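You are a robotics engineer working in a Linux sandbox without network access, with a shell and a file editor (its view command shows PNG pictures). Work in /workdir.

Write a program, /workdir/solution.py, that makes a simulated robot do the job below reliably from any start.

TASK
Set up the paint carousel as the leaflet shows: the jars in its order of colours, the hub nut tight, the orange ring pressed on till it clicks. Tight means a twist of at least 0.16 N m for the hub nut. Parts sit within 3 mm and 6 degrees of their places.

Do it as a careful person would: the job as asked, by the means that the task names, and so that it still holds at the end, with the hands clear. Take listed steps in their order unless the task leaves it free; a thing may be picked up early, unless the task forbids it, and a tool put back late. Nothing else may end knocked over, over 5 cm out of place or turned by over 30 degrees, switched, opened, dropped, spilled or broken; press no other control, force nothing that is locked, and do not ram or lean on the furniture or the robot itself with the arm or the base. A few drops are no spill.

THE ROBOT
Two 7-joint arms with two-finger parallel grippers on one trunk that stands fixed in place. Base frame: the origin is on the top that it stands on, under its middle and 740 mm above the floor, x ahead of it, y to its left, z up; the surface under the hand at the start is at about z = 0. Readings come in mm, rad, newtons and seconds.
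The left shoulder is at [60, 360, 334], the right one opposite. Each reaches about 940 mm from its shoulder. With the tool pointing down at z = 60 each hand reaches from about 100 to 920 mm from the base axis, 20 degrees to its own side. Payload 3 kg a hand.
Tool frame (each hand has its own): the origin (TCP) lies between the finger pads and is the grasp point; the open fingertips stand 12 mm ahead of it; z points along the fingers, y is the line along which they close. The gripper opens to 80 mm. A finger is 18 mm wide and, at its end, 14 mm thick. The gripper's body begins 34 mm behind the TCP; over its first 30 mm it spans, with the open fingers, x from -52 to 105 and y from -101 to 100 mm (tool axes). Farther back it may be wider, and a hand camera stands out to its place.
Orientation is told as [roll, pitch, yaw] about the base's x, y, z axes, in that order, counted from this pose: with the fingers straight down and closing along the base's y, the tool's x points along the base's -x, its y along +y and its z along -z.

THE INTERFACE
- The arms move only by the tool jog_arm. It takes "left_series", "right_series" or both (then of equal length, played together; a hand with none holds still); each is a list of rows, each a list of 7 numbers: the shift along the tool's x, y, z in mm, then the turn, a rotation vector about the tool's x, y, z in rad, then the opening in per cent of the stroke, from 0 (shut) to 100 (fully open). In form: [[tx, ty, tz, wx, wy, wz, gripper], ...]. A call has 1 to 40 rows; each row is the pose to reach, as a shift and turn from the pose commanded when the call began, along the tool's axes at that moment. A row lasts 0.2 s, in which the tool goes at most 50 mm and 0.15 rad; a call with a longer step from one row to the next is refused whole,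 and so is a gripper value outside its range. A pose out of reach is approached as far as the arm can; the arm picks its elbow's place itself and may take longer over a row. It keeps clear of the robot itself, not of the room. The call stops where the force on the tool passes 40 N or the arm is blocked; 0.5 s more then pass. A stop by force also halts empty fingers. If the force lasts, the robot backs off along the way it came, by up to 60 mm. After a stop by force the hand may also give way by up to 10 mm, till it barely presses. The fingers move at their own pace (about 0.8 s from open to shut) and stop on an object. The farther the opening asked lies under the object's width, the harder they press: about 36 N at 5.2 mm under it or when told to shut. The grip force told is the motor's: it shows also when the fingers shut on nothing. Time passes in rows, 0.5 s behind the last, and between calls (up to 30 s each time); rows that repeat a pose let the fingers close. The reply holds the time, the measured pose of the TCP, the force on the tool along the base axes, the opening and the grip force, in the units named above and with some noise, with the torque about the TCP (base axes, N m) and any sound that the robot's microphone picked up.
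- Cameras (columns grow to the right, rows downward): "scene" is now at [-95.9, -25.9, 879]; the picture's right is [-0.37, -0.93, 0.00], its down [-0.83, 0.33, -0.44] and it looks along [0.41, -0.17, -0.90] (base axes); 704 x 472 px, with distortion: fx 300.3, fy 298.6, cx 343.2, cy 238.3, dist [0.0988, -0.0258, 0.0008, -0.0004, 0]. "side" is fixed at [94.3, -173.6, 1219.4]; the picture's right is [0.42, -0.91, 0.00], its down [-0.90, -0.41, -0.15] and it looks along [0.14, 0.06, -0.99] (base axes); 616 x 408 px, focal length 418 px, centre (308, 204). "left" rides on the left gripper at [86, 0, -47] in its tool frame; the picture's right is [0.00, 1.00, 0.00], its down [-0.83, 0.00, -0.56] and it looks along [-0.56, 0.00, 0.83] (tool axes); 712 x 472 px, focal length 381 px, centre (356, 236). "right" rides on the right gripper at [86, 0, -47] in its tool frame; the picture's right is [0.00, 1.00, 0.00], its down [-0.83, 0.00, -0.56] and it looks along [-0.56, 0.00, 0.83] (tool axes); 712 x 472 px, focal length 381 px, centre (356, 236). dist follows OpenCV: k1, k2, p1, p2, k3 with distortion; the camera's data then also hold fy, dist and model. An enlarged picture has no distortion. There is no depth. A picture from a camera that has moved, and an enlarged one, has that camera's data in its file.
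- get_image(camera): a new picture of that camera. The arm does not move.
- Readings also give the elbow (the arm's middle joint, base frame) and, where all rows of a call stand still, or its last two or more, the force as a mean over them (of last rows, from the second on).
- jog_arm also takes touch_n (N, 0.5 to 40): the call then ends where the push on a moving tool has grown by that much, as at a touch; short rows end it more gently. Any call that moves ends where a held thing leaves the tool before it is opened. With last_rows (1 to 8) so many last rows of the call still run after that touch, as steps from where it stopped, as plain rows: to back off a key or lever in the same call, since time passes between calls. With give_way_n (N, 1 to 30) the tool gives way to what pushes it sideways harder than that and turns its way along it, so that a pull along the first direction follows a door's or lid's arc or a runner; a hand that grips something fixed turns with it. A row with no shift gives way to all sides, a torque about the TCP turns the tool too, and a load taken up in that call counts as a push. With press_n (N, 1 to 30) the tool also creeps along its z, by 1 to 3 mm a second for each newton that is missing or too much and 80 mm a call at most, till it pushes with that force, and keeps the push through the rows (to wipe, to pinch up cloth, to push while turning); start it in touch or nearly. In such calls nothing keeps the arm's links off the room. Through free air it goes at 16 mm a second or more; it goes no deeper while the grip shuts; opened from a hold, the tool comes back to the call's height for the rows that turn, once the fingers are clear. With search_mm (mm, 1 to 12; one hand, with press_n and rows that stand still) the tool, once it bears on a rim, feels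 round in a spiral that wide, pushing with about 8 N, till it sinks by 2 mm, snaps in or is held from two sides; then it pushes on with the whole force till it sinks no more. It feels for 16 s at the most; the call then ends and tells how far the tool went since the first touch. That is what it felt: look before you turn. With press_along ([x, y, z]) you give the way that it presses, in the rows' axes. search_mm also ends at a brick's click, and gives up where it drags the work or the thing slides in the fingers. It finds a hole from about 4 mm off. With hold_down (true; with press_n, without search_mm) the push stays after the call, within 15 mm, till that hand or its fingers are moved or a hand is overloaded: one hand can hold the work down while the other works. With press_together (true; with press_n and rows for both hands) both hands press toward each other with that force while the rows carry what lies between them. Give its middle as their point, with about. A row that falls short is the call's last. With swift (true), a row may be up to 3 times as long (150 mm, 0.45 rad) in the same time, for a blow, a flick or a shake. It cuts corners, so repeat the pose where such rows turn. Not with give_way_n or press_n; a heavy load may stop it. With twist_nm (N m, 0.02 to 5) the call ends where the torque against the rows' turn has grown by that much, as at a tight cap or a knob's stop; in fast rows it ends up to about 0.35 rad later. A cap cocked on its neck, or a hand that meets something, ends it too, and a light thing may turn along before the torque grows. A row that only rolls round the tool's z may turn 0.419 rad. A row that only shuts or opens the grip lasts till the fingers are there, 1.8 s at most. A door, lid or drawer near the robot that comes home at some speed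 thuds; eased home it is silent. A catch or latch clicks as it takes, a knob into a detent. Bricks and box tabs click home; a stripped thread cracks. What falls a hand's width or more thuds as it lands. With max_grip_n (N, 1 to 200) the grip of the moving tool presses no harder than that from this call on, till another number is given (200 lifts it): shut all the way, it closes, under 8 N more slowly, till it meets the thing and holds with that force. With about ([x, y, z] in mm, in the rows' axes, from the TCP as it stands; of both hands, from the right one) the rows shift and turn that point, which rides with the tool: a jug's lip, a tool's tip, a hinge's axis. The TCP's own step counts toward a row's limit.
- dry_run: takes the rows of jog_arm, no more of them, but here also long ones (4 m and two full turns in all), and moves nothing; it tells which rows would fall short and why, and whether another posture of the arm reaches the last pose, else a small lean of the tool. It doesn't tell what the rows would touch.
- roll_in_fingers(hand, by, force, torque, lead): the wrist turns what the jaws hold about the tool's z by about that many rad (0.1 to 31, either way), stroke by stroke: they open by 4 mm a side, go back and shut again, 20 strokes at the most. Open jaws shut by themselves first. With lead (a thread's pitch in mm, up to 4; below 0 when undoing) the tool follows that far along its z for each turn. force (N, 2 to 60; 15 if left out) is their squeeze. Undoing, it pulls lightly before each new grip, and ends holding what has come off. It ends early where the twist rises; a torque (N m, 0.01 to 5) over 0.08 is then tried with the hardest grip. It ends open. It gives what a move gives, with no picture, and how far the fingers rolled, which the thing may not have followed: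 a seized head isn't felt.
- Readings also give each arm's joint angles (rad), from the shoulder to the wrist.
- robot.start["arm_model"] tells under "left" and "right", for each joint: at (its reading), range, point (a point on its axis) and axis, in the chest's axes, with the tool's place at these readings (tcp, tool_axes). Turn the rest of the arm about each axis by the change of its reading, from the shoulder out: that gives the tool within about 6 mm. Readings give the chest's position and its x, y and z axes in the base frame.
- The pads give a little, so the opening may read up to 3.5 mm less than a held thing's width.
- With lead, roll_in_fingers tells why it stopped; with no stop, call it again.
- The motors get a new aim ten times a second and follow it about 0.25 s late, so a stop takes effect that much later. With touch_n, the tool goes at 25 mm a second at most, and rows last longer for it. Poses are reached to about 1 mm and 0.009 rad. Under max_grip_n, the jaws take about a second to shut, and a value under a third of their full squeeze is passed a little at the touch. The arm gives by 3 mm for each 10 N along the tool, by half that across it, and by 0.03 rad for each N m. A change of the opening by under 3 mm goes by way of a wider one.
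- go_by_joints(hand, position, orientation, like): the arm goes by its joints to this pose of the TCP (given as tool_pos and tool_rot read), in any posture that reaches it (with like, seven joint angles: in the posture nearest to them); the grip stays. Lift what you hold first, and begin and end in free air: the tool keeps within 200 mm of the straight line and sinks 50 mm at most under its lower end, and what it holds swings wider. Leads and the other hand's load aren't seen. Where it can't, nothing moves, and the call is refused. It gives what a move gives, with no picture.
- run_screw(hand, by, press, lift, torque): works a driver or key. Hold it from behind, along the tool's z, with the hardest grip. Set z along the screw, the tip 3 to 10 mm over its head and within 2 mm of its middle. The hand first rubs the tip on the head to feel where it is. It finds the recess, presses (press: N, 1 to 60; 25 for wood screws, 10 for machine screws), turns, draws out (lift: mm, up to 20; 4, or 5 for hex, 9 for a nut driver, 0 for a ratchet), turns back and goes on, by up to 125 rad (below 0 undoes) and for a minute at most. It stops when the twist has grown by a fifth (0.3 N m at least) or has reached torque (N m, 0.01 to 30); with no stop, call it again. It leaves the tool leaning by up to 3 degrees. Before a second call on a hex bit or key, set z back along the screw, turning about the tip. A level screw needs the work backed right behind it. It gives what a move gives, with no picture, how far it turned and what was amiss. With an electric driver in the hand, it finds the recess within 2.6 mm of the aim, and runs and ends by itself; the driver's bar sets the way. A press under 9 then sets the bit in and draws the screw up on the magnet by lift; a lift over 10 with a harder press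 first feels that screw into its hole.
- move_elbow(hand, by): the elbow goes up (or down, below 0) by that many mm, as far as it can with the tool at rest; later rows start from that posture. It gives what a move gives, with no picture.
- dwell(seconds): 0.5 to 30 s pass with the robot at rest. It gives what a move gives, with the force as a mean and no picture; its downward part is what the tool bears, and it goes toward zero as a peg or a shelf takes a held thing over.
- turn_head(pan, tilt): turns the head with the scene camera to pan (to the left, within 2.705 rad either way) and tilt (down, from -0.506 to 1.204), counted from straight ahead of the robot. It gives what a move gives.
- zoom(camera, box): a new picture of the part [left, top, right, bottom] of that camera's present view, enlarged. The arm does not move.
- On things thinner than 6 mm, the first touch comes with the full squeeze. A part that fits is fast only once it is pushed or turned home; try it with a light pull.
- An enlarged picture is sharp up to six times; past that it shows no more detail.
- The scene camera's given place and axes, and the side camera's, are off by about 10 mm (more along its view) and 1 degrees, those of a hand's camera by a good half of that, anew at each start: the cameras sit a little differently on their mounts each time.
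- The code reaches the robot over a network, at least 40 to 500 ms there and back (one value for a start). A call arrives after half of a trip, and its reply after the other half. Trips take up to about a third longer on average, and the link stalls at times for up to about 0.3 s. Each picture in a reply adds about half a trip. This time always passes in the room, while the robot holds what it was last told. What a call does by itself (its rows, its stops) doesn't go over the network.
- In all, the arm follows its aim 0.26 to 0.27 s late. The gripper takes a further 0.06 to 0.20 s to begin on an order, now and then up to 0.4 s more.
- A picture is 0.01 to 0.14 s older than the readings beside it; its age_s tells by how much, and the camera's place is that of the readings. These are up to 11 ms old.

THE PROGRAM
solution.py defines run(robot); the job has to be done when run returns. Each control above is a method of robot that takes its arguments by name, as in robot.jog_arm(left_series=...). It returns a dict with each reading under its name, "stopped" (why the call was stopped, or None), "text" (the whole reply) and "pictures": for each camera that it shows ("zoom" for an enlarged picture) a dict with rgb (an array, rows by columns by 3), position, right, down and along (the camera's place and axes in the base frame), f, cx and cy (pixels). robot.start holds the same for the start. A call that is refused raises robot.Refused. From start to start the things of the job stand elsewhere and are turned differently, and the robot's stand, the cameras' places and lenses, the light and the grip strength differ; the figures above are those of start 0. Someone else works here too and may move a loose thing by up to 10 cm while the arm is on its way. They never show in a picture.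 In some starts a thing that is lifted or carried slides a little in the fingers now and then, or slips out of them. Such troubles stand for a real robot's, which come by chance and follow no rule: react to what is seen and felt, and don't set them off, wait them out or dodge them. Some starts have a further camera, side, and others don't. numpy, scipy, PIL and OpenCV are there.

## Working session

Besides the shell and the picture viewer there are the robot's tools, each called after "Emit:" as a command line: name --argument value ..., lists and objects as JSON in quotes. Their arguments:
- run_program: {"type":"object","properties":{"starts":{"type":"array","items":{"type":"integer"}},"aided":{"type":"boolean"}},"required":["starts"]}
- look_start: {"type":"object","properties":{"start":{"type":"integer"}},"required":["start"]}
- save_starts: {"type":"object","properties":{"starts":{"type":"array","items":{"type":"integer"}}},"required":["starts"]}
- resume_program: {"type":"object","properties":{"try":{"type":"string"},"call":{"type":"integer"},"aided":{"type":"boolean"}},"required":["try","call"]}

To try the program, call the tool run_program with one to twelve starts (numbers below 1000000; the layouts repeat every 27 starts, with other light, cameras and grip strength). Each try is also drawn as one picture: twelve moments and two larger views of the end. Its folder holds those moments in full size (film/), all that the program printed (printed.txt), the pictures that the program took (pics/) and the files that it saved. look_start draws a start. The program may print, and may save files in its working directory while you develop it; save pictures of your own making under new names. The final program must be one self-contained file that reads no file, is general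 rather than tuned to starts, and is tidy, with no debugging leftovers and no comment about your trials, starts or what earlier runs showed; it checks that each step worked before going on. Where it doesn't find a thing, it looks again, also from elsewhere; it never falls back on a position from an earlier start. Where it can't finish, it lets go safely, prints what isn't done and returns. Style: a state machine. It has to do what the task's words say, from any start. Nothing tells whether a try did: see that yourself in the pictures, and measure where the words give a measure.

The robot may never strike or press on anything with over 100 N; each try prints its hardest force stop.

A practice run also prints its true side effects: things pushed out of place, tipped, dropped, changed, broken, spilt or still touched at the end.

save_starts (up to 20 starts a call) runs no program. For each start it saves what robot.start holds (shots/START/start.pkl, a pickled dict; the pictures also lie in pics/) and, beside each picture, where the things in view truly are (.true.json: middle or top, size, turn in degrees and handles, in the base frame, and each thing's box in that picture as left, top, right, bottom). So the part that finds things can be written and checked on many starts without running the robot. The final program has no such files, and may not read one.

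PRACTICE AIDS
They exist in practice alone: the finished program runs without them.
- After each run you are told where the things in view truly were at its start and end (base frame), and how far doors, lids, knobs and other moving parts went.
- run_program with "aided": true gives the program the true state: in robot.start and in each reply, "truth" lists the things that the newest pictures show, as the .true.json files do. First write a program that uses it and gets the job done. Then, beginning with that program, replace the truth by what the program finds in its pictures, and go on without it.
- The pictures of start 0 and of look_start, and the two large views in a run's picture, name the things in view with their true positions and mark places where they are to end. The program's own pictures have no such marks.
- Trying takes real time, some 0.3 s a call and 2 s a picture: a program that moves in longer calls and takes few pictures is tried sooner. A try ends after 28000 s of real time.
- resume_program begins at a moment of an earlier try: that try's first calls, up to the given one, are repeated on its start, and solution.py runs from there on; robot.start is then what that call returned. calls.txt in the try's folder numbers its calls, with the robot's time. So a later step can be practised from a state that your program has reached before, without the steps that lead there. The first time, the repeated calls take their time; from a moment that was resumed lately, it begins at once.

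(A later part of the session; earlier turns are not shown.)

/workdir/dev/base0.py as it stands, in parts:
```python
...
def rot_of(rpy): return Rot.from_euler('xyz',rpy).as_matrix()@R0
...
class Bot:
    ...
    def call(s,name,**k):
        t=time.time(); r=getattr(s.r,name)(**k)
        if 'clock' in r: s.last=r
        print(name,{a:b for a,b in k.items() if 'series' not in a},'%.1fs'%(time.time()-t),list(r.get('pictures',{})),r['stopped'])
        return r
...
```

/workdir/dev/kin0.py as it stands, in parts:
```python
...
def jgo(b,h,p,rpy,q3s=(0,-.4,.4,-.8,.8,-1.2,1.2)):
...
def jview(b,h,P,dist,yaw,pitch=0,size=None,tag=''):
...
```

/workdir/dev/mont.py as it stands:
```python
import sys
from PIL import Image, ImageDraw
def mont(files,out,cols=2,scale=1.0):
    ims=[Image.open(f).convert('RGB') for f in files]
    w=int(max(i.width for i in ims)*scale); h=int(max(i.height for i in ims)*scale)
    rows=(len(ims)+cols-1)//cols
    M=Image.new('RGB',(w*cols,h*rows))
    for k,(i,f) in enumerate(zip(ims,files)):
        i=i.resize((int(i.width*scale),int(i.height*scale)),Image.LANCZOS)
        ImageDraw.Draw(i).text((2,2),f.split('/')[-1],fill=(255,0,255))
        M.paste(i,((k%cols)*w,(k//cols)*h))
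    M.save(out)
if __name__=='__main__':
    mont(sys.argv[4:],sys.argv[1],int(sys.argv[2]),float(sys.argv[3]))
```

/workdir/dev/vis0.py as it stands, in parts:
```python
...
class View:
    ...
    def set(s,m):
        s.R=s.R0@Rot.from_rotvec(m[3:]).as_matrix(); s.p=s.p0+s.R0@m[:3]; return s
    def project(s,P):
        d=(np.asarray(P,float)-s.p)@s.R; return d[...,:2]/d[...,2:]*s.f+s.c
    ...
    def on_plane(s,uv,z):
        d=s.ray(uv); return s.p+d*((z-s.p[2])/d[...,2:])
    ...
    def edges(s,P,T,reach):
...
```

```bash
cd /workdir; cat >> dev/vis0.py <<'EOF'
def circle(c,r,n,sign=1):
    a=np.arange(n)*2*np.pi/n; N=np.stack([np.cos(a),np.sin(a)],1); return np.array(c)+r*N,sign*N
def rect(c,h,n,sign=1,inset=4):
    P=[];N=[]
    for ax in(0,1):
        for sg in(-1,1):
            t=np.linspace(-1,1,n)*(h[1-ax]-inset); p=np.zeros((n,2)); p[:,ax]=sg*h[ax]; p[:,1-ax]=t; m=np.zeros((n,2)); m[:,ax]=sg*sign
            P.append(p+c);N.append(m)
    return np.vstack(P),np.vstack(N)
def rz(a): return np.array([[np.cos(a),-np.sin(a),0],[np.sin(a),np.cos(a),0],[0,0,1]])
def hits_box(P,c,lo,hi):
    d=c-P; d=np.where(np.abs(d)<1e-9,1e-9,d); a=(lo-P)/d; b=(hi-P)/d
    t0=np.minimum(a,b).max(1); t1=np.maximum(a,b).min(1); return (t0<t1)&(t1>0.002)&(t0<1)
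def ba(views,hands,model,D,free,mounts,reaches,fixmount=False,verbose=True,scale=0.4):
    keys=list(free); hs=sorted(set(hands))
    def unpack(x):
        d=dict(D); d.update(zip(keys,x[:len(keys)]))
        m=dict(mounts) if fixmount else {h:x[len(keys)+6*i:len(keys)+6*i+6]*[1,1,1,.003,.003,.003] for i,h in enumerate(hs)}
        return d,m
    x=np.r_[[D[k] for k in keys],[] if fixmount else np.concatenate([mounts[h]/[1,1,1,.003,.003,.003] for h in hs])]
    for reach in reaches:
        d,m=unpack(x); obs=[]
        for v,h in zip(views,hands):
            v.set(m[h]); P,T,vis,sel=model(d,v.p,None)
            mmpx=np.median(np.linalg.norm(P-v.p,axis=1))/v.f
            uv,n,ok,g=v.edges(P,T,max(2,reach/mmpx)); obs.append((uv,n,ok&vis,sel,mmpx))
        def res(x):
            d,m=unpack(x); out=[]
            for v,h,(uv,n,ok,sel,mmpx) in zip(views,hands,obs):
                v.set(m[h]); P=model(d,v.p,sel)[0]; out.append((((v.project(P)-uv)*n).sum(1)*mmpx)[ok])
            return np.concatenate(out)
        r=least_squares(res,x,loss='cauchy',f_scale=max(scale*0.4,reach/5),max_nfev=15); x=r.x
        if verbose: print(reach,len(r.fun),'med',np.median(np.abs(r.fun)).round(3),'p80',np.percentile(np.abs(r.fun),80).round(3))
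    d,m=unpack(x)
    for v,h in zip(views,hands): v.set(m[h])
    return d,m,obs
def draw(v,P,name,k=1,extra=None):
    im=cv2.resize(v.rgb,None,fx=k,fy=k,interpolation=cv2.INTER_CUBIC)
    for u in v.project(P):
        if np.abs(u).max()<5000: cv2.circle(im,tuple(np.round((u+.5)*k-.5).astype(int)),1,(0,255,0),-1)
    Image.fromarray(im).save(name)
EOF
cat > dev/fitbase.py <<'EOF'
exec(open('dev/vis0.py').read())
import sys
exec(open('dev/base0.py').read())
L=pickle.load(open('runs/005_start0/log.pkl','rb'))
L=[e for e in L if e['tag'] in('base','shaft')]+[e for e in pickle.load(open('runs/004_start0/log.pkl','rb')) if e['tag']=='base']
if len(sys.argv)>1:
    a=np.radians(34.24); Rn=np.array([[0,1,0],[-np.cos(a),0,-np.sin(a)],[-np.sin(a),0,np.cos(a)]]).T
    for e in L:
        h=e['hand'];R=rot_of(e['read'][h+'_tool_rot']); e['pic']['position']=np.array(e['read'][h+'_tool_pos'])+R@[86,0,-47]
        if sys.argv[1]=='2': e['pic']['right'],e['pic']['down'],e['pic']['along']=(R@Rn).T
V=[View(e['pic']) for e in L]; H=[e['hand'] for e in L]
D=dict(x=318,y=-162,a=0.,z0=0,hp=4,px=76,py0=-222,py1=76,bx=55.5,by=56.5,hb=42,fil=2.5,rx=-37,ry=-182,ro=33,ri=26.5,hr=16,sx=41,sy=-181,sox=23.5,soy=31.5,six=19,siy=26.5,hs=14,rc=12,hc=46,rs=3.2,hst=99,ox=0,oy=0)
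def model(d,cam,sel):
    R=rz(d['a']); o=np.array([d['x'],d['y'],d['z0']]); c=(cam-o)@R
    parts=[(rect([0,(d['py0']+d['py1'])/2],[d['px'],(d['py1']-d['py0'])/2],30),0,d['hp'],0),
      (rect([0,0],[d['bx'],d['by']],20,inset=6),d['hp'],d['hb'],d['fil']),
      (circle([d['rx'],d['ry']],d['ro'],48),d['hp'],d['hr'],0),(circle([d['rx'],d['ry']],d['ri'],48,-1),d['hp'],d['hr'],0),
      (rect([d['sx'],d['sy']],[d['sox'],d['soy']],10),d['hp'],d['hs'],0),(rect([d['sx'],d['sy']],[d['six'],d['siy']],10,-1),d['hp'],d['hs'],0),
      (circle([d['ox'],d['oy']],d['rc'],40),d['hc'],d['hc'],0),(circle([d['ox'],d['oy']],d['rs'],24),d['hst'],d['hst'],0)]
    PP=[];TT=[];F=[]
    for i,((p,n),z0,z1,fil) in enumerate(parts):
        face=((c[:2]-p)*n).sum(1)>0 if sel is None else sel[i]; F.append(face)
        z=np.where(face,z0,z1).astype(float)
        if fil:
            s=((c[:2]-p)*n).sum(1); ang=np.arctan2(-s,c[2]-z1)
            p=np.where(face[:,None],p,p-n*(fil*(1-np.cos(ang)))[:,None]); z=np.where(face,z,z1-fil*(1-np.sin(ang)))
        PP.append(np.c_[p,z]); TT.append(np.c_[-n[:,1],n[:,0],0*z])
    P=np.vstack(PP);T=np.vstack(TT)
    vis=~hits_box(P,c,np.array([-d['bx']+1.5,-d['by']+1.5,0]),np.array([d['bx']-1.5,d['by']-1.5,d['hb']-1.5]))&~hits_box(P,c,np.array([-8,-8,d['hc']]),np.array([8,8,85]))
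    return P@R.T+o,T@R.T,vis,F
m={'left':np.zeros(6),'right':np.zeros(6)}
D,m,obs=ba(V,H,model,D,['x','y','a'],m,[8,6,4])
D,m,obs=ba(V,H,model,D,[k for k in D],m,[4,3,2,1.5,1,.7,.7])
print({k:round(float(v),4 if k=='a' else 2) for k,v in D.items()}); print({h:np.r_[v[:3],v[3:]*1000] for h,v in m.items()})
if len(sys.argv)==1:
  pickle.dump((D,m),open('dev/base_fit.pkl','wb'))
  for i in (0,2,7,8):
    P,T,vis,_=model(D,V[i].p,None); draw(V[i],P[vis],f'v/f{i}.png')
EOF
time python3 dev/fitbase.py; python3 dev/fitbase.py 1 | tail -3;  python3 dev/fitbase.py 2 | tail -3; python3 dev/mont.py v/a.png 2 1 v/f[0278].png
```

```text
8 5120 med 1.185 p80 3.834
6 5631 med 0.843 p80 1.79
4 5606 med 0.717 p80 1.436
4 5638 med 0.268 p80 0.659
3 5671 med 0.231 p80 0.589
2 5384 med 0.199 p80 0.511
1.5 5065 med 0.169 p80 0.445
1 4579 med 0.14 p80 0.34
0.7 4261 med 0.111 p80 0.292
0.7 4251 med 0.109 p80 0.291
{'x': 320.04, 'y': -160.42, 'a': 0.0006, 'z0': 1.3, 'hp': 4.2, 'px': 74.3, 'py0': -214.04, 'py1': 73.95, 'bx': 54.79, 'by': 54.79, 'hb': 43.73, 'fil': 3.94, 'rx': -34.96, 'ry': -175.33, 'ro': 30.51, 'ri': 26.51, 'hr': 19.46, 'sx': 40.16, 'sy': -175.35, 'sox': 22.91, 'soy': 30.03, 'six': 19.13, 'siy': 26.15, 'hs': 12.24, 'rc': 12.16, 'hc': 48.49, 'rs': 3.78, 'hst': 97.99, 'ox': 0.41, 'oy': -0.13}
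{'left': array([-6.75, -3.97, 15.91, -3.07,  3.53,  9.7 ]), 'right': array([ 4.9 ,  0.63,  7.96, -6.08,  0.44,  3.28])}
0.7 4665 med 0.112 p80 0.251
{'x': 319.98, 'y': -160.12, 'a': 0.0005, 'z0': 0.25, 'hp': 5.38, 'px': 74.18, 'py0': -213.43, 'py1': 74.07, 'bx': 54.58, 'by': 54.64, 'hb': 44.5, 'fil': 3.16, 'rx': -34.91, 'ry': -174.89, 'ro': 30.35, 'ri': 26.55, 'hr': 21.05, 'sx': 40.03, 'sy': -174.79, 'sox': 22.83, 'soy': 29.84, 'six': 19.07, 'siy': 26.03, 'hs': 13.55, 'rc': 12.18, 'hc': 49.56, 'rs': 3.82, 'hst': 99.17, 'ox': 0.38, 'oy': -0.07}
{'left': array([-4.08, -2.3 , 16.16, -0.06, -3.23,  3.86]), 'right': array([ 4.86,  1.06,  8.61, -5.71,  0.52,  3.27])}
0.7 4658 med 0.119 p80 0.256
{'x': 319.95, 'y': -159.78, 'a': -0.0011, 'z0': -0.48, 'hp': 6.08, 'px': 74.47, 'py0': -214.69, 'py1': 74.05, 'bx': 54.9, 'by': 54.95, 'hb': 45.77, 'fil': 4.23, 'rx': -35.06, 'ry': -175.73, 'ro': 30.51, 'ri': 26.71, 'hr': 21.73, 'sx': 40.19, 'sy': -175.58, 'sox': 22.94, 'soy': 30.04, 'six': 19.14, 'siy': 26.2, 'hs': 14.16, 'rc': 12.22, 'hc': 50.34, 'rs': 3.89, 'hst': 100.0, 'ox': 0.42, 'oy': -0.03}
{'left': array([-3.66, -3.08, 15.18, -1.85, -4.81,  5.4 ]), 'right': array([ 5.25,  1.07,  7.26, -5.23, -0.84,  4.67])}
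real	2m29.083s
user	2m38.452s
sys	0m0.395s
```

View /workdir/v/a.png

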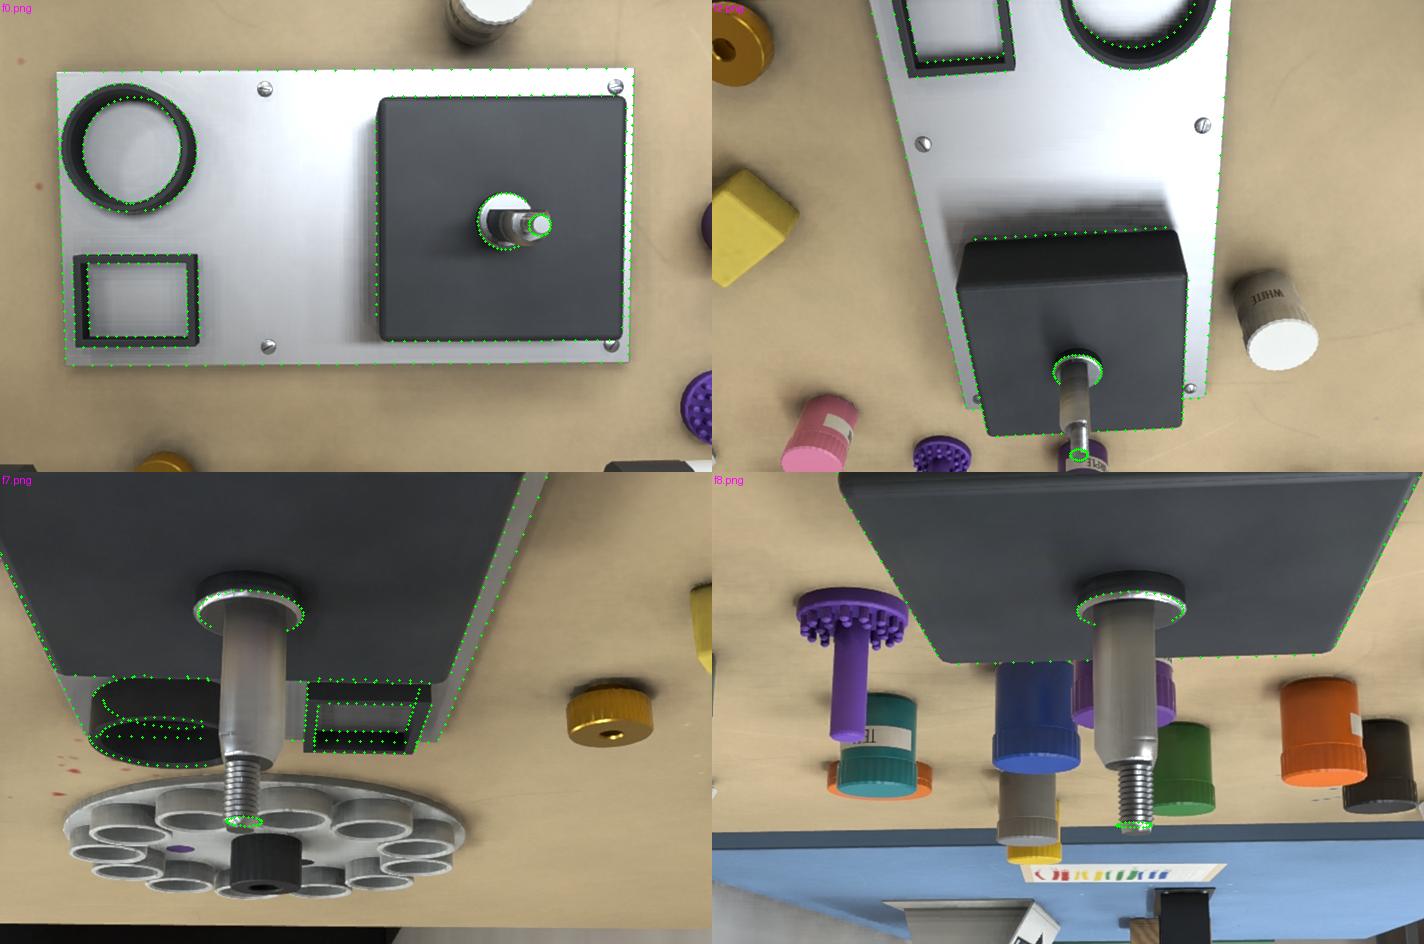

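```bash
cd /workdir; python3 - <<'EOF'
exec(open('dev/vis0.py').read())
L=pickle.load(open('runs/005_start0/log.pkl','rb'))
th={}
for e in L:
    for t in e['truth']: th[t['name']]=t
for k,t in th.items():
    if 'jar' not in k: print({a:b for a,b in t.items() if a!='box'})
EOF
cat > dev/e4.py <<'EOF'
def run(robot):
    b=Bot(robot)
    jgo(b,'left',[250,700,350],[0,0,1.0])
    th={}
    def upd(r):
        for t in r.get('truth') or []: th[t['name']]=t
    upd(robot.start)
    jview(b,'right',[480,-300,10],260,0,0.2,120,'nutsponge')
    upd(b.log[-1])
    print(th.keys())
    for name,views in [('hub nut',[(0,.5,200),(0.7,-.5,220)]),('blotting block',[(0,.5,220),(-0.3,-0.4,230)])]:
        for yaw,pitch,d in views:
            P=th[name]['centre'] if name in th else [470,-350,6]
            jview(b,'right',P,d,yaw,pitch,75,name)
    for yaw,pitch,d in [(2.3,0.4,230),(2.3,-0.2,250),(1.9,0.1,200)]:
        jview(b,'right',[94,-160,6],d,yaw,pitch,75,'bearing')
    for yaw,pitch,d in [(0,0.5,300),(0.5,0.1,150),(-0.5,0.3,450),(-2.0,0.0,200)]:
        jview(b,'right',[321,-549,10],d,yaw,pitch,None,'table')
    jgo(b,'right',[250,-700,350],[0,0,-1.0])
    jview(b,'left',[450,200,10],260,0,0.2,120,'ringfind'); upd(b.log[-1]); print(th.keys())
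    ring=[t for k,t in th.items() if 'ring' in k and 'bear' not in k][0]; print(ring)
    for name,P,views in [('ring',ring['centre'],[(0,.5,220),(-0.5,-.5,240)]),('cup',[512,5,28],[(0,.5,230),(-0.5,-0.4,240)]),('scrub',[419,-37,24],[(0,.5,230),(0,-0.4,240)]),('jar',[392,331,21],[(0,.5,200),(0.5,-0.5,240),(-2,0,200)])]:
        for yaw,pitch,d in views:
            jview(b,'left',P,d,yaw,pitch,90,name)
    for yaw,pitch,d in [(0,0.5,450),(-1.5,0.0,180),(-2.5,0.3,220),(-0.5,0.0,220)]:
        jview(b,'left',[320,-160,40],d,yaw,pitch,None,'base')
    for k,t in th.items():
        if 'jar' not in k: print({a:b for a,b in t.items() if a!='box'})
EOF
cat dev/base0.py dev/kin0.py dev/e4.py > solution.py
```

```text
{'name': 'thrust bearing', 'centre': [94.0, -160.0, 6.0], 'size': [48.0, 48.0, 12.0], 'yaw': 36.0, 'tilt': 0, 'foot_top_z': [0.0, 12.0]}
{'name': 'turntable', 'centre': [321.0, -549.0, 16.0], 'size': [226.0, 226.0, 32.0], 'yaw': 112.0, 'tilt': 0, 'foot_top_z': [0.0, 32.0]}
{'name': 'rinse cup', 'centre': [512.0, 5.0, 28.0], 'size': [54.0, 52.0, 56.0], 'yaw': -110.0, 'tilt': 0, 'foot_top_z': [0.0, 56.0]}
{'name': 'brush scrubber', 'centre': [419.0, -37.0, 24.0], 'size': [39.0, 39.0, 48.0], 'yaw': 84.0, 'tilt': 0, 'foot_top_z': [0.0, 48.0]}
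```

Emit:
run_program --starts '[0]' --aided true

```text
start 0: the program crashed; ended at 60 s after 35 calls; force stops 0; side effects: none; picture: runs/006_start0/film.png
truly, at the start (base frame, mm): thrust bearing middle [94.0, -160.0, 6.0], turned 36.0 degrees; turntable middle [321.0, -549.0, 16.0], turned 112.0 degrees; red paint jar middle [86.0, 46.0, 21.0], turned 6.0 degrees; orange paint jar middle [241.0, 78.0, 21.0], turned -119.0 degrees; yellow paint jar middle [392.0, 331.0, 21.0], turned 142.0 degrees; green paint jar middle [301.0, 149.0, 21.0], turned 138.0 degrees; teal paint jar middle [438.0, 85.0, 21.0], turned 11.0 degrees; blue paint jar middle [361.0, 38.0, 21.0], turned -153.0 degrees; purple paint jar middle [325.0, -32.0, 21.0], turned -44.0 degrees; pink paint jar middle [482.0, -85.0, 21.0], turned -102.0 degrees; brown paint jar middle [170.0, 20.0, 21.0], turned 125.0 degrees; black paint jar middle [202.0, 152.0, 21.0], turned 160.0 degrees; grey paint jar middle [387.0, 245.0, 21.0], turned 169.0 degrees; white paint jar middle [216.0, -163.0, 21.0], turned 16.0 degrees; rinse cup middle [512.0, 5.0, 28.0], turned -110.0 degrees; brush scrubber middle [419.0, -37.0, 24.0], turned 84.0 degrees
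truly, at the end (base frame, mm): thrust bearing middle [94.0, -160.0, 6.0], turned 36.0 degrees; turntable middle [321.0, -549.0, 16.0], turned 112.0 degrees; red paint jar middle [86.0, 46.0, 21.0], turned 6.0 degrees; orange paint jar middle [241.0, 78.0, 21.0], turned -119.0 degrees; yellow paint jar middle [392.0, 331.0, 21.0], turned 142.0 degrees; green paint jar middle [301.0, 149.0, 21.0], turned 138.0 degrees; teal paint jar middle [438.0, 85.0, 21.0], turned 11.0 degrees; blue paint jar middle [361.0, 38.0, 21.0], turned -153.0 degrees; purple paint jar middle [325.0, -32.0, 21.0], turned -44.0 degrees; pink paint jar middle [482.0, -85.0, 21.0], turned -102.0 degrees; brown paint jar middle [170.0, 20.0, 21.0], turned 125.0 degrees; black paint jar middle [202.0, 152.0, 21.0], turned 160.0 degrees; grey paint jar middle [387.0, 245.0, 21.0], turned 169.0 degrees; white paint jar middle [216.0, -163.0, 21.0], turned 16.0 degrees; rinse cup middle [512.0, 5.0, 28.0], turned -110.0 degrees; brush scrubber middle [419.0, -37.0, 24.0], turned 84.0 degrees
    2.61 -0.04  1.59 -0.12] got [-0.613, -0.756, -0.014, 2.608, -0.042, 1.587, -0.119] err [ 0.  -0.1  0.1] dt 3.1
dwell {'seconds': 0.5} 0.4s [] None
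get_image {'camera': 'right'} 0.9s ['right'] None
go_by_joints {'hand': 'right', 'position': [332.0445370419612, -524.8672462920464, 128.34], 'orientation': [0.0, 0.0, -2.0], 'like': [-0.5449306838438508, -0.22528899014344428, 0.0, 2.982583441433565, -6.79074071119896e-05, 0.3842348085287508, 1.4551681977313613]} 1.1s [] None
  like [-0.54 -0.23  0.    2.98 -0.    0.38  1.46] got [-0.557, -0.223, 0.016, 2.981, 0.002, 0.387, 1.457] err [-0.1  0.4 -0.4] dt 3.4
dwell {'seconds': 0.5} 0.6s [] None
get_image {'camera': 'right'} 0.9s ['right'] None
go_by_joints {'hand': 'right', 'position': [250.0, -700.0, 350.0], 'orientation': [0.0, 0.0, -1.0], 'like': [-1.061084659381917, -0.502080962189306, 0.0, 2.525291973181409, -2.2163450310392705e-05, 1.1183182468774429, -0.061050335883481036]} 1.0s [] None
  like [-1.06 -0.5   0.    2.53 -0.    1.12 -0.06] got [-1.04, -0.501, -0.021, 2.525, -0.009, 1.119, -0.058] err [-0.3 -0.2 -0.6] dt 3.3
go_by_joints {'hand': 'left', 'position': [424.26494997540163, 200.0, 186.5744992014176], 'orientation': [0.0, 0.2, 0.0], 'like': [0.3893741495018683, -0.10912895018438237, 0.0, 2.5848549209634792, 0.10024102623609671, 0.8537287532026777, 0.31636285912171014]} 1.1s [] None
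  like [ 0.39 -0.11  0.    2.58  0.1   0.85  0.32] got [0.347, -0.112, 0.042, 2.588, 0.108, 0.848, 0.311] err [-0.1 -0.2  0.2] dt 3.2
dwell {'seconds': 0.5} 0.6s [] None
zoom {'camera': 'left', 'box': [np.float64(224.45899786672354), np.float64(146.95403265718642), np.float64(489.74869440752025), np.float64(322.8202359819842)]} 0.9s ['zoom'] None
dict_keys(['thrust bearing', 'turntable', 'red paint jar', 'orange paint jar', 'yellow paint jar', 'green paint jar', 'teal paint jar', 'blue paint jar', 'purple paint jar', 'pink paint jar', 'brown paint jar', 'black paint jar', 'grey paint jar', 'white paint jar', 'rinse cup', 'brush scrubber'])
Traceback (most recent call last):
  File "solution.py", line 121, in run
    ring=[t for k,t in th.items() if 'ring' in k and 'bear' not in k][0]; print(ring)
         ~~~~~~~~~~~~~~~~~~~~~~~~~~~~~~~~~~~~~~~~~~~~~~~~~~~~~~~~~~~~^^^
IndexError: list index out of range
```

```bash
cd /workdir; python3 - <<'EOF'
exec(open('dev/vis0.py').read())
D,m=pickle.load(open('dev/base_fit.pkl','rb'))
L=pickle.load(open('runs/006_start0/log.pkl','rb'))
for i,e in enumerate(L):
    Image.fromarray(e['pic']['rgb']).save(f'v/m{i:02d}.png'); print(i,e['hand'],e['tag'],end='; ')
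v=View(L[-1]['pic'],m['left']); im=v.rgb.astype(int)
hsv=cv2.cvtColor(v.rgb,cv2.COLOR_RGB2HSV); mk=(hsv[...,0]<14)&(hsv[...,1]>170); ys,xs=np.nonzero(mk); print(v.on_plane([xs.mean(),ys.mean()],8))
EOF
cat > dev/e5.py <<'EOF'
def run(robot):
    b=Bot(robot)
    jgo(b,'right',[250,-700,350],[0,0,-1.0])
    for name,P,views in [('ring',[468,240,6],[(0,.5,220),(-0.5,-.5,240),(-1.5,0,200)]),('cup',[512,5,28],[(0,.5,230),(-0.5,-0.4,240),(0,0,220)]),('scrub',[419,-37,24],[(0,.5,230),(0,-0.4,240)]),('jar',[392,331,21],[(0,.5,200),(0.5,-0.5,240),(-2,0,200)])]:
        for yaw,pitch,d in views:
            jview(b,'left',P,d,yaw,pitch,90,name)
    for yaw,pitch,d in [(0,0.5,450),(-1.5,0.0,200),(-2.5,0.3,220),(-0.5,0.0,220)]:
        jview(b,'left',[320,-160,40],d,yaw,pitch,None,'base')
EOF
cat dev/base0.py dev/kin0.py dev/e5.py > solution.py
```

```text
0 right nutsponge; 1 right hub nut; 2 right hub nut; 3 right blotting block; 4 right blotting block; 5 right bearing; 6 right table; 7 right table; 8 right table; 9 right table; 10 left ringfind; [470.2  224.72   8.  ]
```

```bash
cd /workdir; sed -i 's/468,240,6/470,225,6/' dev/e5.py; cat dev/base0.py dev/kin0.py dev/e5.py > solution.py
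```

```text
(no output)
```

Emit:
run_program --starts '[0]'

```text
start 0: the program ran to its end; ended at 67 s after 43 calls; force stops 0; side effects: none; picture: runs/007_start0/film.png
truly, at the start (base frame, mm): thrust bearing middle [94.0, -160.0, 6.0], turned 36.0 degrees; turntable middle [321.0, -549.0, 16.0], turned 112.0 degrees; red paint jar middle [86.0, 46.0, 21.0], turned 6.0 degrees; orange paint jar middle [241.0, 78.0, 21.0], turned -119.0 degrees; yellow paint jar middle [392.0, 331.0, 21.0], turned 142.0 degrees; green paint jar middle [301.0, 149.0, 21.0], turned 138.0 degrees; teal paint jar middle [438.0, 85.0, 21.0], turned 11.0 degrees; blue paint jar middle [361.0, 38.0, 21.0], turned -153.0 degrees; purple paint jar middle [325.0, -32.0, 21.0], turned -44.0 degrees; pink paint jar middle [482.0, -85.0, 21.0], turned -102.0 degrees; brown paint jar middle [170.0, 20.0, 21.0], turned 125.0 degrees; black paint jar middle [202.0, 152.0, 21.0], turned 160.0 degrees; grey paint jar middle [387.0, 245.0, 21.0], turned 169.0 degrees; white paint jar middle [216.0, -163.0, 21.0], turned 16.0 degrees; rinse cup middle [512.0, 5.0, 28.0], turned -110.0 degrees; brush scrubber middle [419.0, -37.0, 24.0], turned 84.0 degrees
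truly, at the end (base frame, mm): thrust bearing middle [94.0, -160.0, 6.0], turned 36.0 degrees; turntable middle [321.0, -549.0, 16.0], turned 112.0 degrees; red paint jar middle [86.0, 46.0, 21.0], turned 6.0 degrees; orange paint jar middle [241.0, 78.0, 21.0], turned -119.0 degrees; yellow paint jar middle [392.0, 331.0, 21.0], turned 142.0 degrees; green paint jar middle [301.0, 149.0, 21.0], turned 138.0 degrees; teal paint jar middle [438.0, 85.0, 21.0], turned 11.0 degrees; blue paint jar middle [361.0, 38.0, 21.0], turned -153.0 degrees; purple paint jar middle [325.0, -32.0, 21.0], turned -44.0 degrees; pink paint jar middle [482.0, -85.0, 21.0], turned -102.0 degrees; brown paint jar middle [170.0, 20.0, 21.0], turned 125.0 degrees; black paint jar middle [202.0, 152.0, 21.0], turned 160.0 degrees; grey paint jar middle [387.0, 245.0, 21.0], turned 169.0 degrees; white paint jar middle [216.0, -163.0, 21.0], turned 16.0 degrees; rinse cup middle [512.0, 5.0, 28.0], turned -110.0 degrees; brush scrubber middle [419.0, -37.0, 24.0], turned 84.0 degrees
': [0.0, 0.0, -2.0], 'like': [0.014577506350010533, -0.19774157877845916, 0.0, 2.905276861285672, 8.561658426255877e-05, 0.4340355298037026, -1.9854971858833095]} 1.4s [] None
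  like [ 0.01 -0.2   0.    2.91  0.    0.43 -1.99] got [0.042, -0.197, -0.031, 2.906, -0.012, 0.433, -1.977] err [-0.2 -0.  -0. ] dt 4.0
dwell {'seconds': 0.5} 0.4s [] None
zoom {'camera': 'left', 'box': [np.float64(227.08927259792293), np.float64(150.47612002578563), np.float64(485.676516535464), np.float64(321.8991244338185)]} 1.4s ['zoom'] None
go_by_joints {'hand': 'left', 'position': [329.0755233429463, -160.0, 405.3946377905013], 'orientation': [0.0, 0.5, 0.0], 'like': [0.9504617246458592, 0.25823554037021373, 0.0, 1.5387988565151516, 0.40194571256633027, 1.6456178039880303, 0.9193343715327225]} 1.9s [] None
  like [0.95 0.26 0.   1.54 0.4  1.65 0.92] got [0.909, 0.257, 0.049, 1.541, 0.391, 1.639, 0.922] err [-0.1 -0.2  0.3] dt 5.2
dwell {'seconds': 0.5} 0.7s [] None
get_image {'camera': 'left'} 1.2s ['left'] None
go_by_joints {'hand': 'left', 'position': [318.12263466773913, -133.5264830555284, 158.34], 'orientation': [0.0, 0.0, -1.5], 'like': [1.0888954847585037, 0.2779072869811914, 0.0, 2.1940301087151086, 9.311002625666466e-05, 0.6696334185367829, -0.41114480893290106]} 1.0s [] None
  like [ 1.09  0.28  0.    2.19  0.    0.67 -0.41] got [1.052, 0.279, 0.037, 2.19, -0.016, 0.674, -0.401] err [-0.2 -0.4 -0.2] dt 3.1
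dwell {'seconds': 0.5} 0.5s [] None
get_image {'camera': 'left'} 1.4s ['left'] None
go_by_joints {'hand': 'left', 'position': [316.994105082072, -162.2454705268486, 180.01894432488564], 'orientation': [0.0, 0.3, -2.5], 'like': [1.180511545660587, 0.33704543865867176, 0.0, 2.0231626926948674, -0.3759995281894655, 0.8937240007536568, -1.0657420599817737]} 0.9s [] None
  like [ 1.18  0.34  0.    2.02 -0.38  0.89 -1.07] got [1.141, 0.34, 0.042, 2.019, -0.393, 0.901, -1.056] err [ 0.4 -0.5 -0.2] dt 2.2
dwell {'seconds': 0.5} 0.6s [] None
get_image {'camera': 'left'} 1.2s ['left'] None
go_by_joints {'hand': 'left', 'position': [286.83264465591526, -141.88059119399276, 174.87399999999997], 'orientation': [0.0, 0.0, -0.5], 'like': [1.1462659956766734, 0.23082923923098198, 0.0, 2.211655601928493, 8.44494149202281e-05, 0.6990859729349621, 0.6462321996659047]} 1.4s [] None
  like [1.15 0.23 0.   2.21 0.   0.7  0.65] got [1.148, 0.23, -0.002, 2.211, 0.002, 0.7, 0.648] err [0.6 0.1 0.2] dt 3.5
dwell {'seconds': 0.5} 0.8s [] None
get_image {'camera': 'left'} 1.2s ['left'] None
```

```bash
cd /workdir; python3 - <<'EOF'
exec(open('dev/vis0.py').read())
L=pickle.load(open('runs/007_start0/log.pkl','rb'))
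for i,e in enumerate(L):
    Image.fromarray(e['pic']['rgb']).save(f'v/n{i:02d}.png'); print(i,e['hand'],e['tag'],end='; ')
EOF
python3 dev/mont.py v/a.png 3 0.67 v/m0[1-5].png v/n0[01346789].png
```

```text
0 left ring; 1 left ring; 2 left ring; 3 left cup; 4 left cup; 5 left cup; 6 left scrub; 7 left scrub; 8 left jar; 9 left jar; 10 left base; 11 left base; 12 left base; 13 left base; 
```

View /workdir/v/a.png

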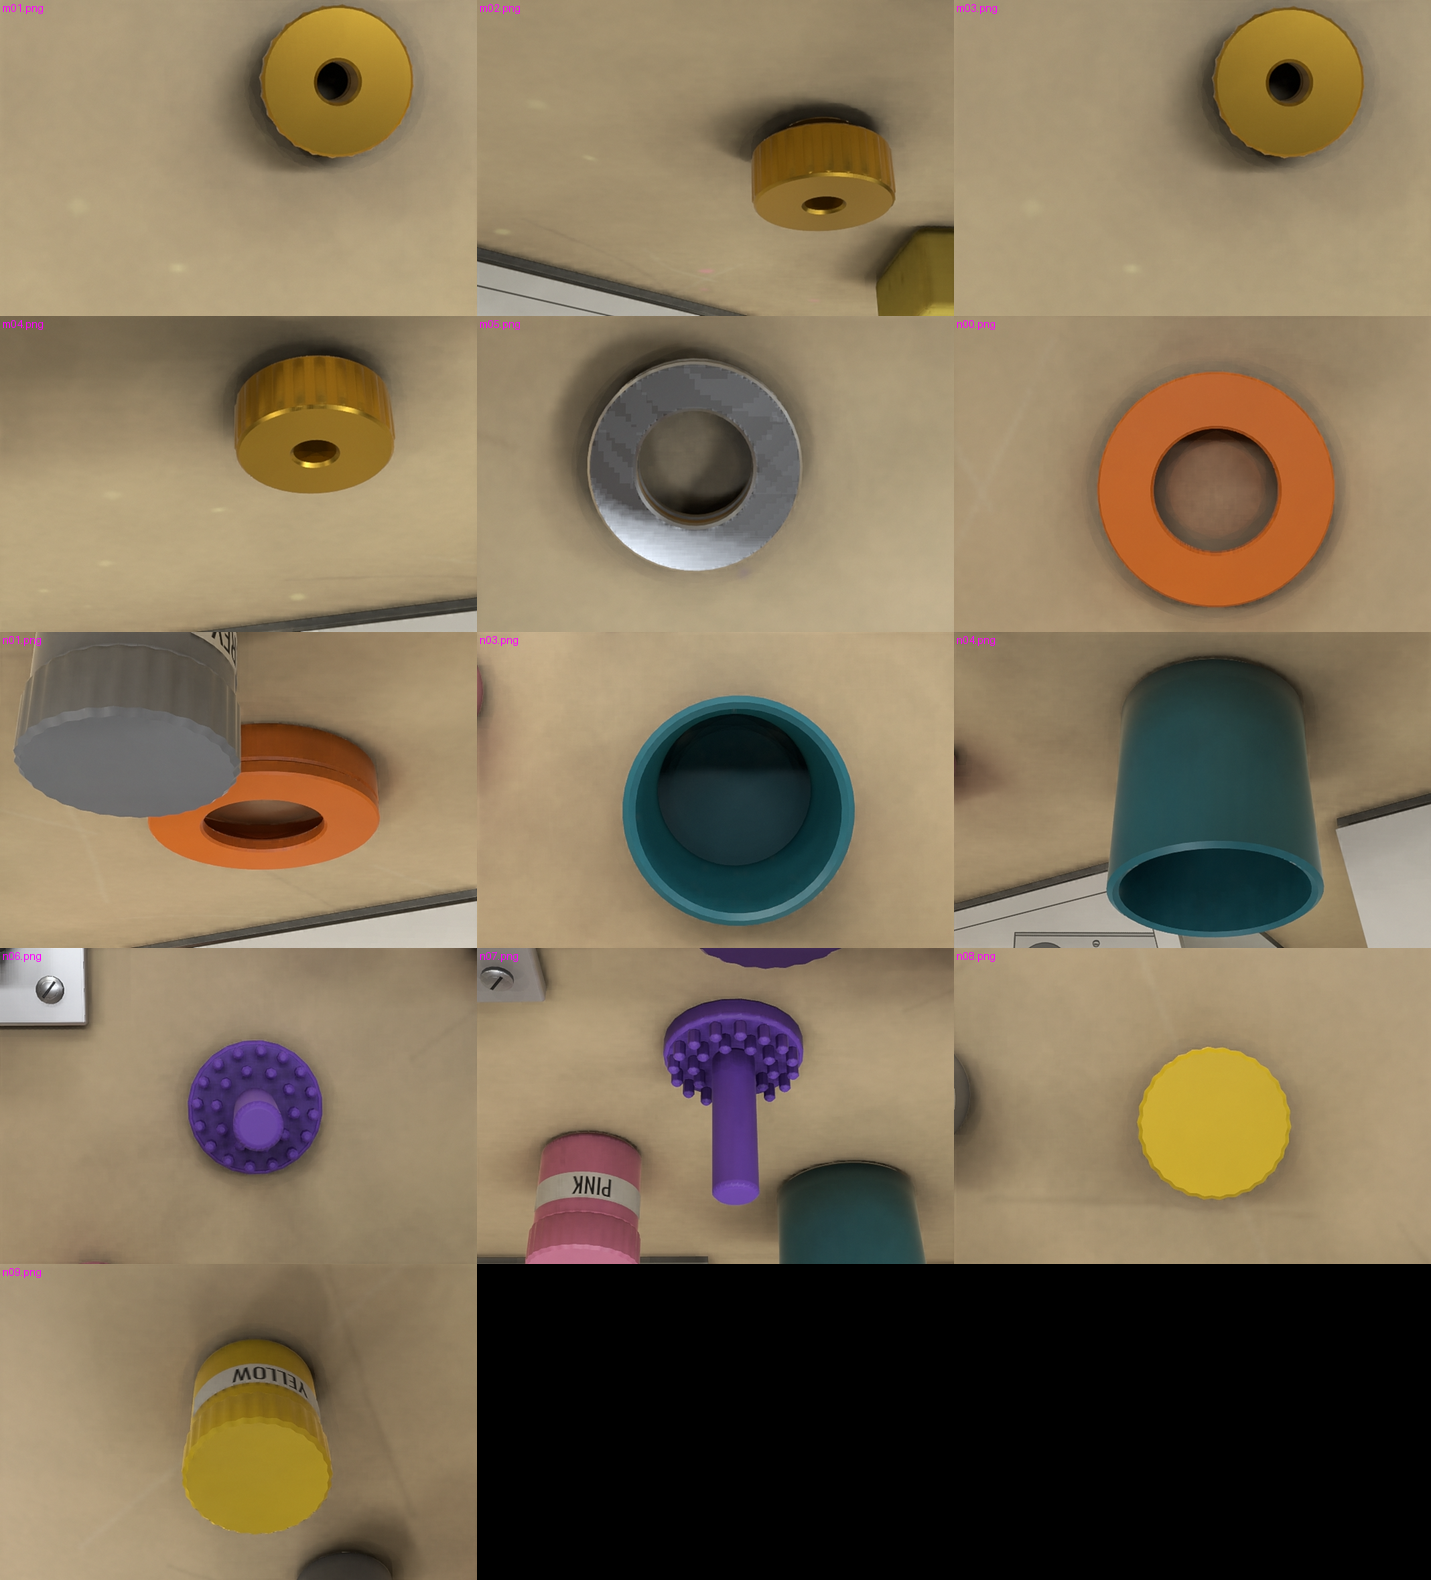

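```bash
cd /workdir; cat > dev/fitparts.py <<'EOF'
exec(open('dev/vis0.py').read())
exec(open('dev/base0.py').read())
src=open('dev/fitbase.py').read(); exec(src[src.index('def model'):src.index("m={'left'")])
def load(r): 
    L=pickle.load(open(f'runs/{r}_start0/log.pkl','rb'))
    for e in L:
        h=e['hand'];R=rot_of(e['read'][h+'_tool_rot']); e['pic']['position']=np.array(e['read'][h+'_tool_pos'])+R@[86,0,-47]
    return L
A=load('005');B=load('006');C=load('007')
D,m=pickle.load(open('dev/base_fit.pkl','rb'))
D.update(x=320,y=-160,a=0,z0=0,hp=5.5,px=74.2,py0=-214,py1=74,bx=54.8,by=54.8,hb=45,fil=3.2,rx=-35,ry=-175,ro=30.5,ri=26.5,hr=21.3,sx=40,sy=-175,sox=23,soy=30,six=19,siy=26,hs=13.7,rc=12.2,hc=49.8,rs=3.8,hst=99.5,ox=0,oy=0)
L=[e for e in A+C if e['tag']=='base']
V=[View(e['pic']) for e in L]; H=[e['hand'] for e in L]
D,m,obs=ba(V,H,model,D,['x','y','a'],m,[3,1.5,.8])
D,m,obs=ba(V,H,model,D,['x','y','a','z0','hp','hb','hr','hs','hc','hst'],m,[.8,.7])
print({k:round(float(v),4 if k=='a' else 2) for k,v in D.items()}); print({h:np.r_[v[:3],v[3:]*1000] for h,v in m.items()})
pickle.dump((D,m),open('dev/base_fit2.pkl','wb'))
def rev(specs):
    def model(d,cam,sel):
        PP=[];TT=[];VV=[]
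        for r,z,side in specs:
            p,n=circle([d['x'],d['y']],d[r],60); zz=d[z] if isinstance(z,str) else z
            s=((cam[:2]-p)*n).sum(1)/np.linalg.norm(cam[:2]-p,axis=1)
            PP.append(np.c_[p,np.full(60,zz)]);TT.append(np.c_[-n[:,1],n[:,0],np.zeros(60)]);VV.append(np.ones(60,bool) if side==0 else s*side>0.1)
        return np.vstack(PP),np.vstack(TT),np.concatenate(VV),None
    return model
def fit(name,es,d,specs,re=[3,2,1,.6,.5]):
    V=[View(e['pic']) for e in es]; H=[e['hand'] for e in es]; mo=rev(specs)
    d,_,_=ba(V,H,mo,d,['x','y'],m,[4,3],True,False)
    d,_,_=ba(V,H,mo,d,list(d),m,re,True,False)
    print(name,{k:round(float(v),2) for k,v in d.items()})
    P,T,vis,_=mo(d,V[-1].p,None); draw(V[-1],P[vis],f'v/p_{name}.png')
T=lambda L,t:[e for e in L if e['tag']==t]
v=View(B[1]['pic'],m['right']); c=v.on_plane(np.array([337,82])/.67,16)
fit('nut',B[1:5],dict(x=c[0],y=c[1],r=15.5,h=16,ri=4.6,rb=16,hb=3),[('r','h',-1),('ri','h',0),('rb','hb',1)],[1.5,1,.6,.5])
fit('bearing',T(B,'bearing'),dict(x=94,y=-160,r=24,ri=13),[('r',12,0),('ri',12,0)],[1,.6])
fit('ring',T(C,'ring'),dict(x=470,y=225,r=30,h=12,ri=16,rb=30),[('r','h',-1),('ri','h',0),('rb',0,1)])
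fit('cup',T(C,'cup'),dict(x=512,y=5,r=26,h=56,ri=23,rb=25),[('r','h',-1),('ri','h',0),('rb',0.5,1)],[1.5,1,.6])
fit('scrub',T(C,'scrub'),dict(x=419,y=-37,r=6,h=48,rb=19.5),[('r','h',-1),('rb',0.5,1)],[1.5,1,.6])
fit('jar',T(C,'jar'),dict(x=392,y=331,r=17.7,h=42,rb=16.5),[('r','h',-1),('rb',0.5,1)],[1.5,1,.6])
def ttm(d,cam,sel):
    PP=[];TT=[];VV=[]
    def add(c,r,z,side,k):
        p,n=circle(c,r,k); s=((cam[:2]-p)*n).sum(1)/np.linalg.norm(cam[:2]-p,axis=1)
        PP.append(np.c_[p,np.full(k,z)]);TT.append(np.c_[-n[:,1],n[:,0],np.zeros(k)]);VV.append(np.ones(k,bool) if side==0 else s*side>0.1)
    o=np.array([d['x'],d['y']]); e=lambda a:np.array([np.cos(a+d['a']),np.sin(a+d['a'])])
    for k in range(4): add(o+d['Rd']*e(k*np.pi/2),d['rd'],d['hd'],0,24)
    for k in range(12):
        add(o+d['Rs']*e(k*np.pi/6),d['so'],d['hs'],0,24); add(o+d['Rs']*e(k*np.pi/6),d['si'],d['hs'],0,24)
    add(o,d['rh'],d['hh'],-1,40); add(o,d['R'],d['hp'],-1,60); add(o,d['rb'],d['hh'],0,30)
    return np.vstack(PP),np.vstack(TT),np.concatenate(VV),None
es=T(A,'table')+T(B,'table'); V=[View(e['pic']) for e in es]; H=[e['hand'] for e in es]
d=dict(x=321,y=-549,a=np.radians(22),Rd=52,rd=8,hd=4,Rs=90,so=21,si=18,hs=16,rh=19,hh=32,R=113,hp=4,rb=9)
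d,_,_=ba(V,H,ttm,d,['x','y','a','Rd','Rs','hs','hd'],m,[3,2],True,False); d,_,_=ba(V,H,ttm,d,list(d),m,[2,1.5,1,.7,.6],True,True)
print({k:round(float(v),3) for k,v in d.items()})
P,_,vis,_=ttm(d,V[0].p,None); draw(V[0],P[vis],'v/p_tt.png')
P,_,vis,_=ttm(d,V[3].p,None); draw(V[3],P[vis],'v/p_tt2.png')
EOF
time OMP_NUM_THREADS=1 python3 dev/fitparts.py;  python3 dev/mont.py v/a.png 3 0.7 v/p_{nut,ring,cup,jar,tt,tt2}.png
```

```text
3 4932 med 0.243 p80 0.501
1.5 4642 med 0.212 p80 0.412
0.8 4318 med 0.208 p80 0.377
0.8 4325 med 0.157 p80 0.343
0.7 4353 med 0.161 p80 0.331
{'x': 320.26, 'y': -160.05, 'a': -0.0029, 'z0': 0.22, 'hp': 5.78, 'px': 74.2, 'py0': -214.0, 'py1': 74.0, 'bx': 54.8, 'by': 54.8, 'hb': 44.42, 'fil': 3.2, 'rx': -35.0, 'ry': -175.0, 'ro': 30.5, 'ri': 26.5, 'hr': 21.08, 'sx': 40.0, 'sy': -175.0, 'sox': 23.0, 'soy': 30.0, 'six': 19.0, 'siy': 26.0, 'hs': 13.58, 'rc': 12.2, 'hc': 49.57, 'rs': 3.8, 'hst': 99.56, 'ox': 0.0, 'oy': 0.0}
{'left': array([-4.17, -2.78, 15.76, -1.71, -3.23,  7.53]), 'right': array([ 5.18,  0.95,  8.19, -6.24, -0.61,  6.74])}
nut {'x': 454.97, 'y': -323.89, 'r': 15.6, 'h': 17.93, 'ri': 5.05, 'rb': 16.05, 'hb': 5.46}
bearing {'x': 93.95, 'y': -160.4, 'r': 23.78, 'ri': 13.04}
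ring {'x': 471.28, 'y': 226.21, 'r': 30.14, 'h': 13.6, 'ri': 15.84, 'rb': 29.75}
cup {'x': 511.79, 'y': 5.49, 'r': 26.74, 'h': 56.19, 'ri': 23.75, 'rb': 25.06}
scrub {'x': 419.38, 'y': -36.99, 'r': 5.9, 'h': 47.5, 'rb': 19.63}
jar {'x': 391.45, 'y': 330.92, 'r': 17.63, 'h': 40.75, 'rb': 16.76}
2 3817 med 0.22 p80 0.445
1.5 3760 med 0.192 p80 0.396
1 3426 med 0.189 p80 0.364
0.7 3368 med 0.185 p80 0.358
0.6 3427 med 0.186 p80 0.367
{'x': 320.796, 'y': -549.22, 'a': 0.382, 'Rd': 54.581, 'rd': 8.219, 'hd': 5.192, 'Rs': 88.072, 'so': 21.136, 'si': 17.647, 'hs': 15.992, 'rh': 19.946, 'hh': 31.352, 'R': 112.85, 'hp': 4.744, 'rb': 9.496}
real	0m42.453s
user	0m42.036s
sys	0m0.319s
```

View /workdir/v/a.png

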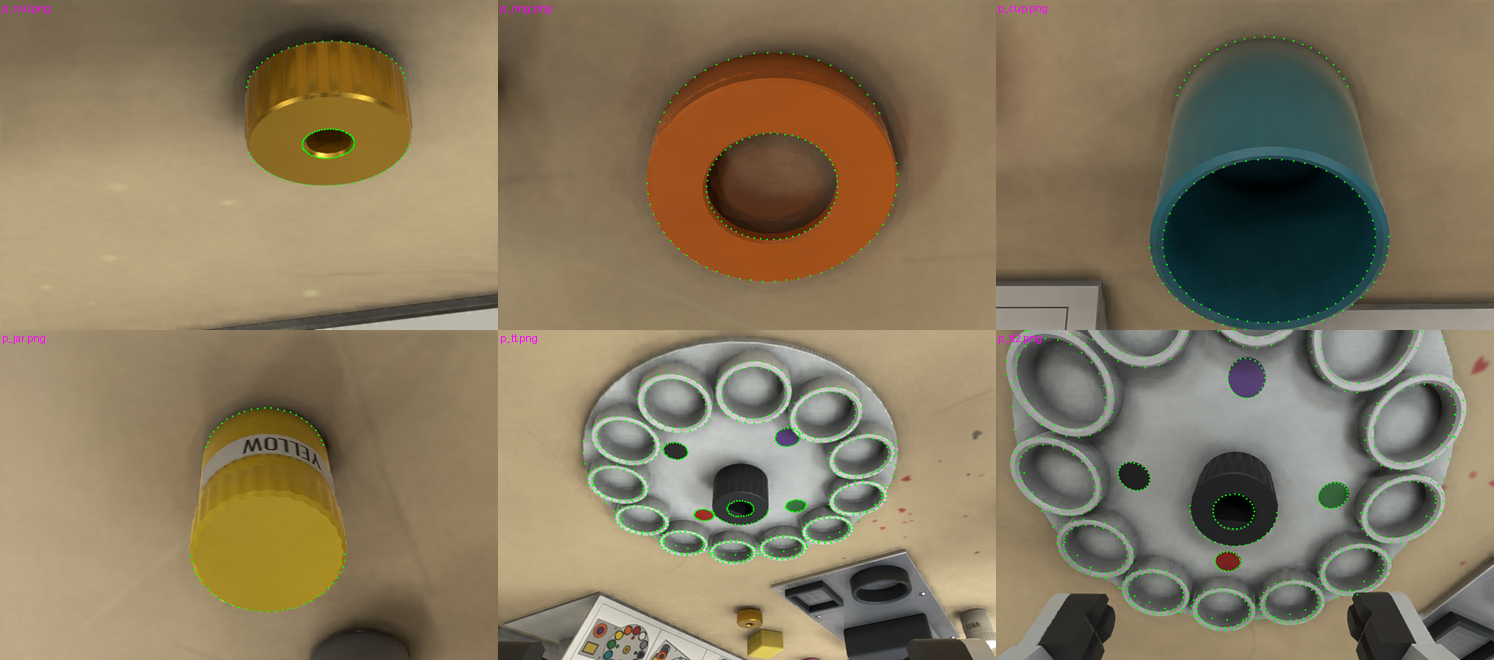

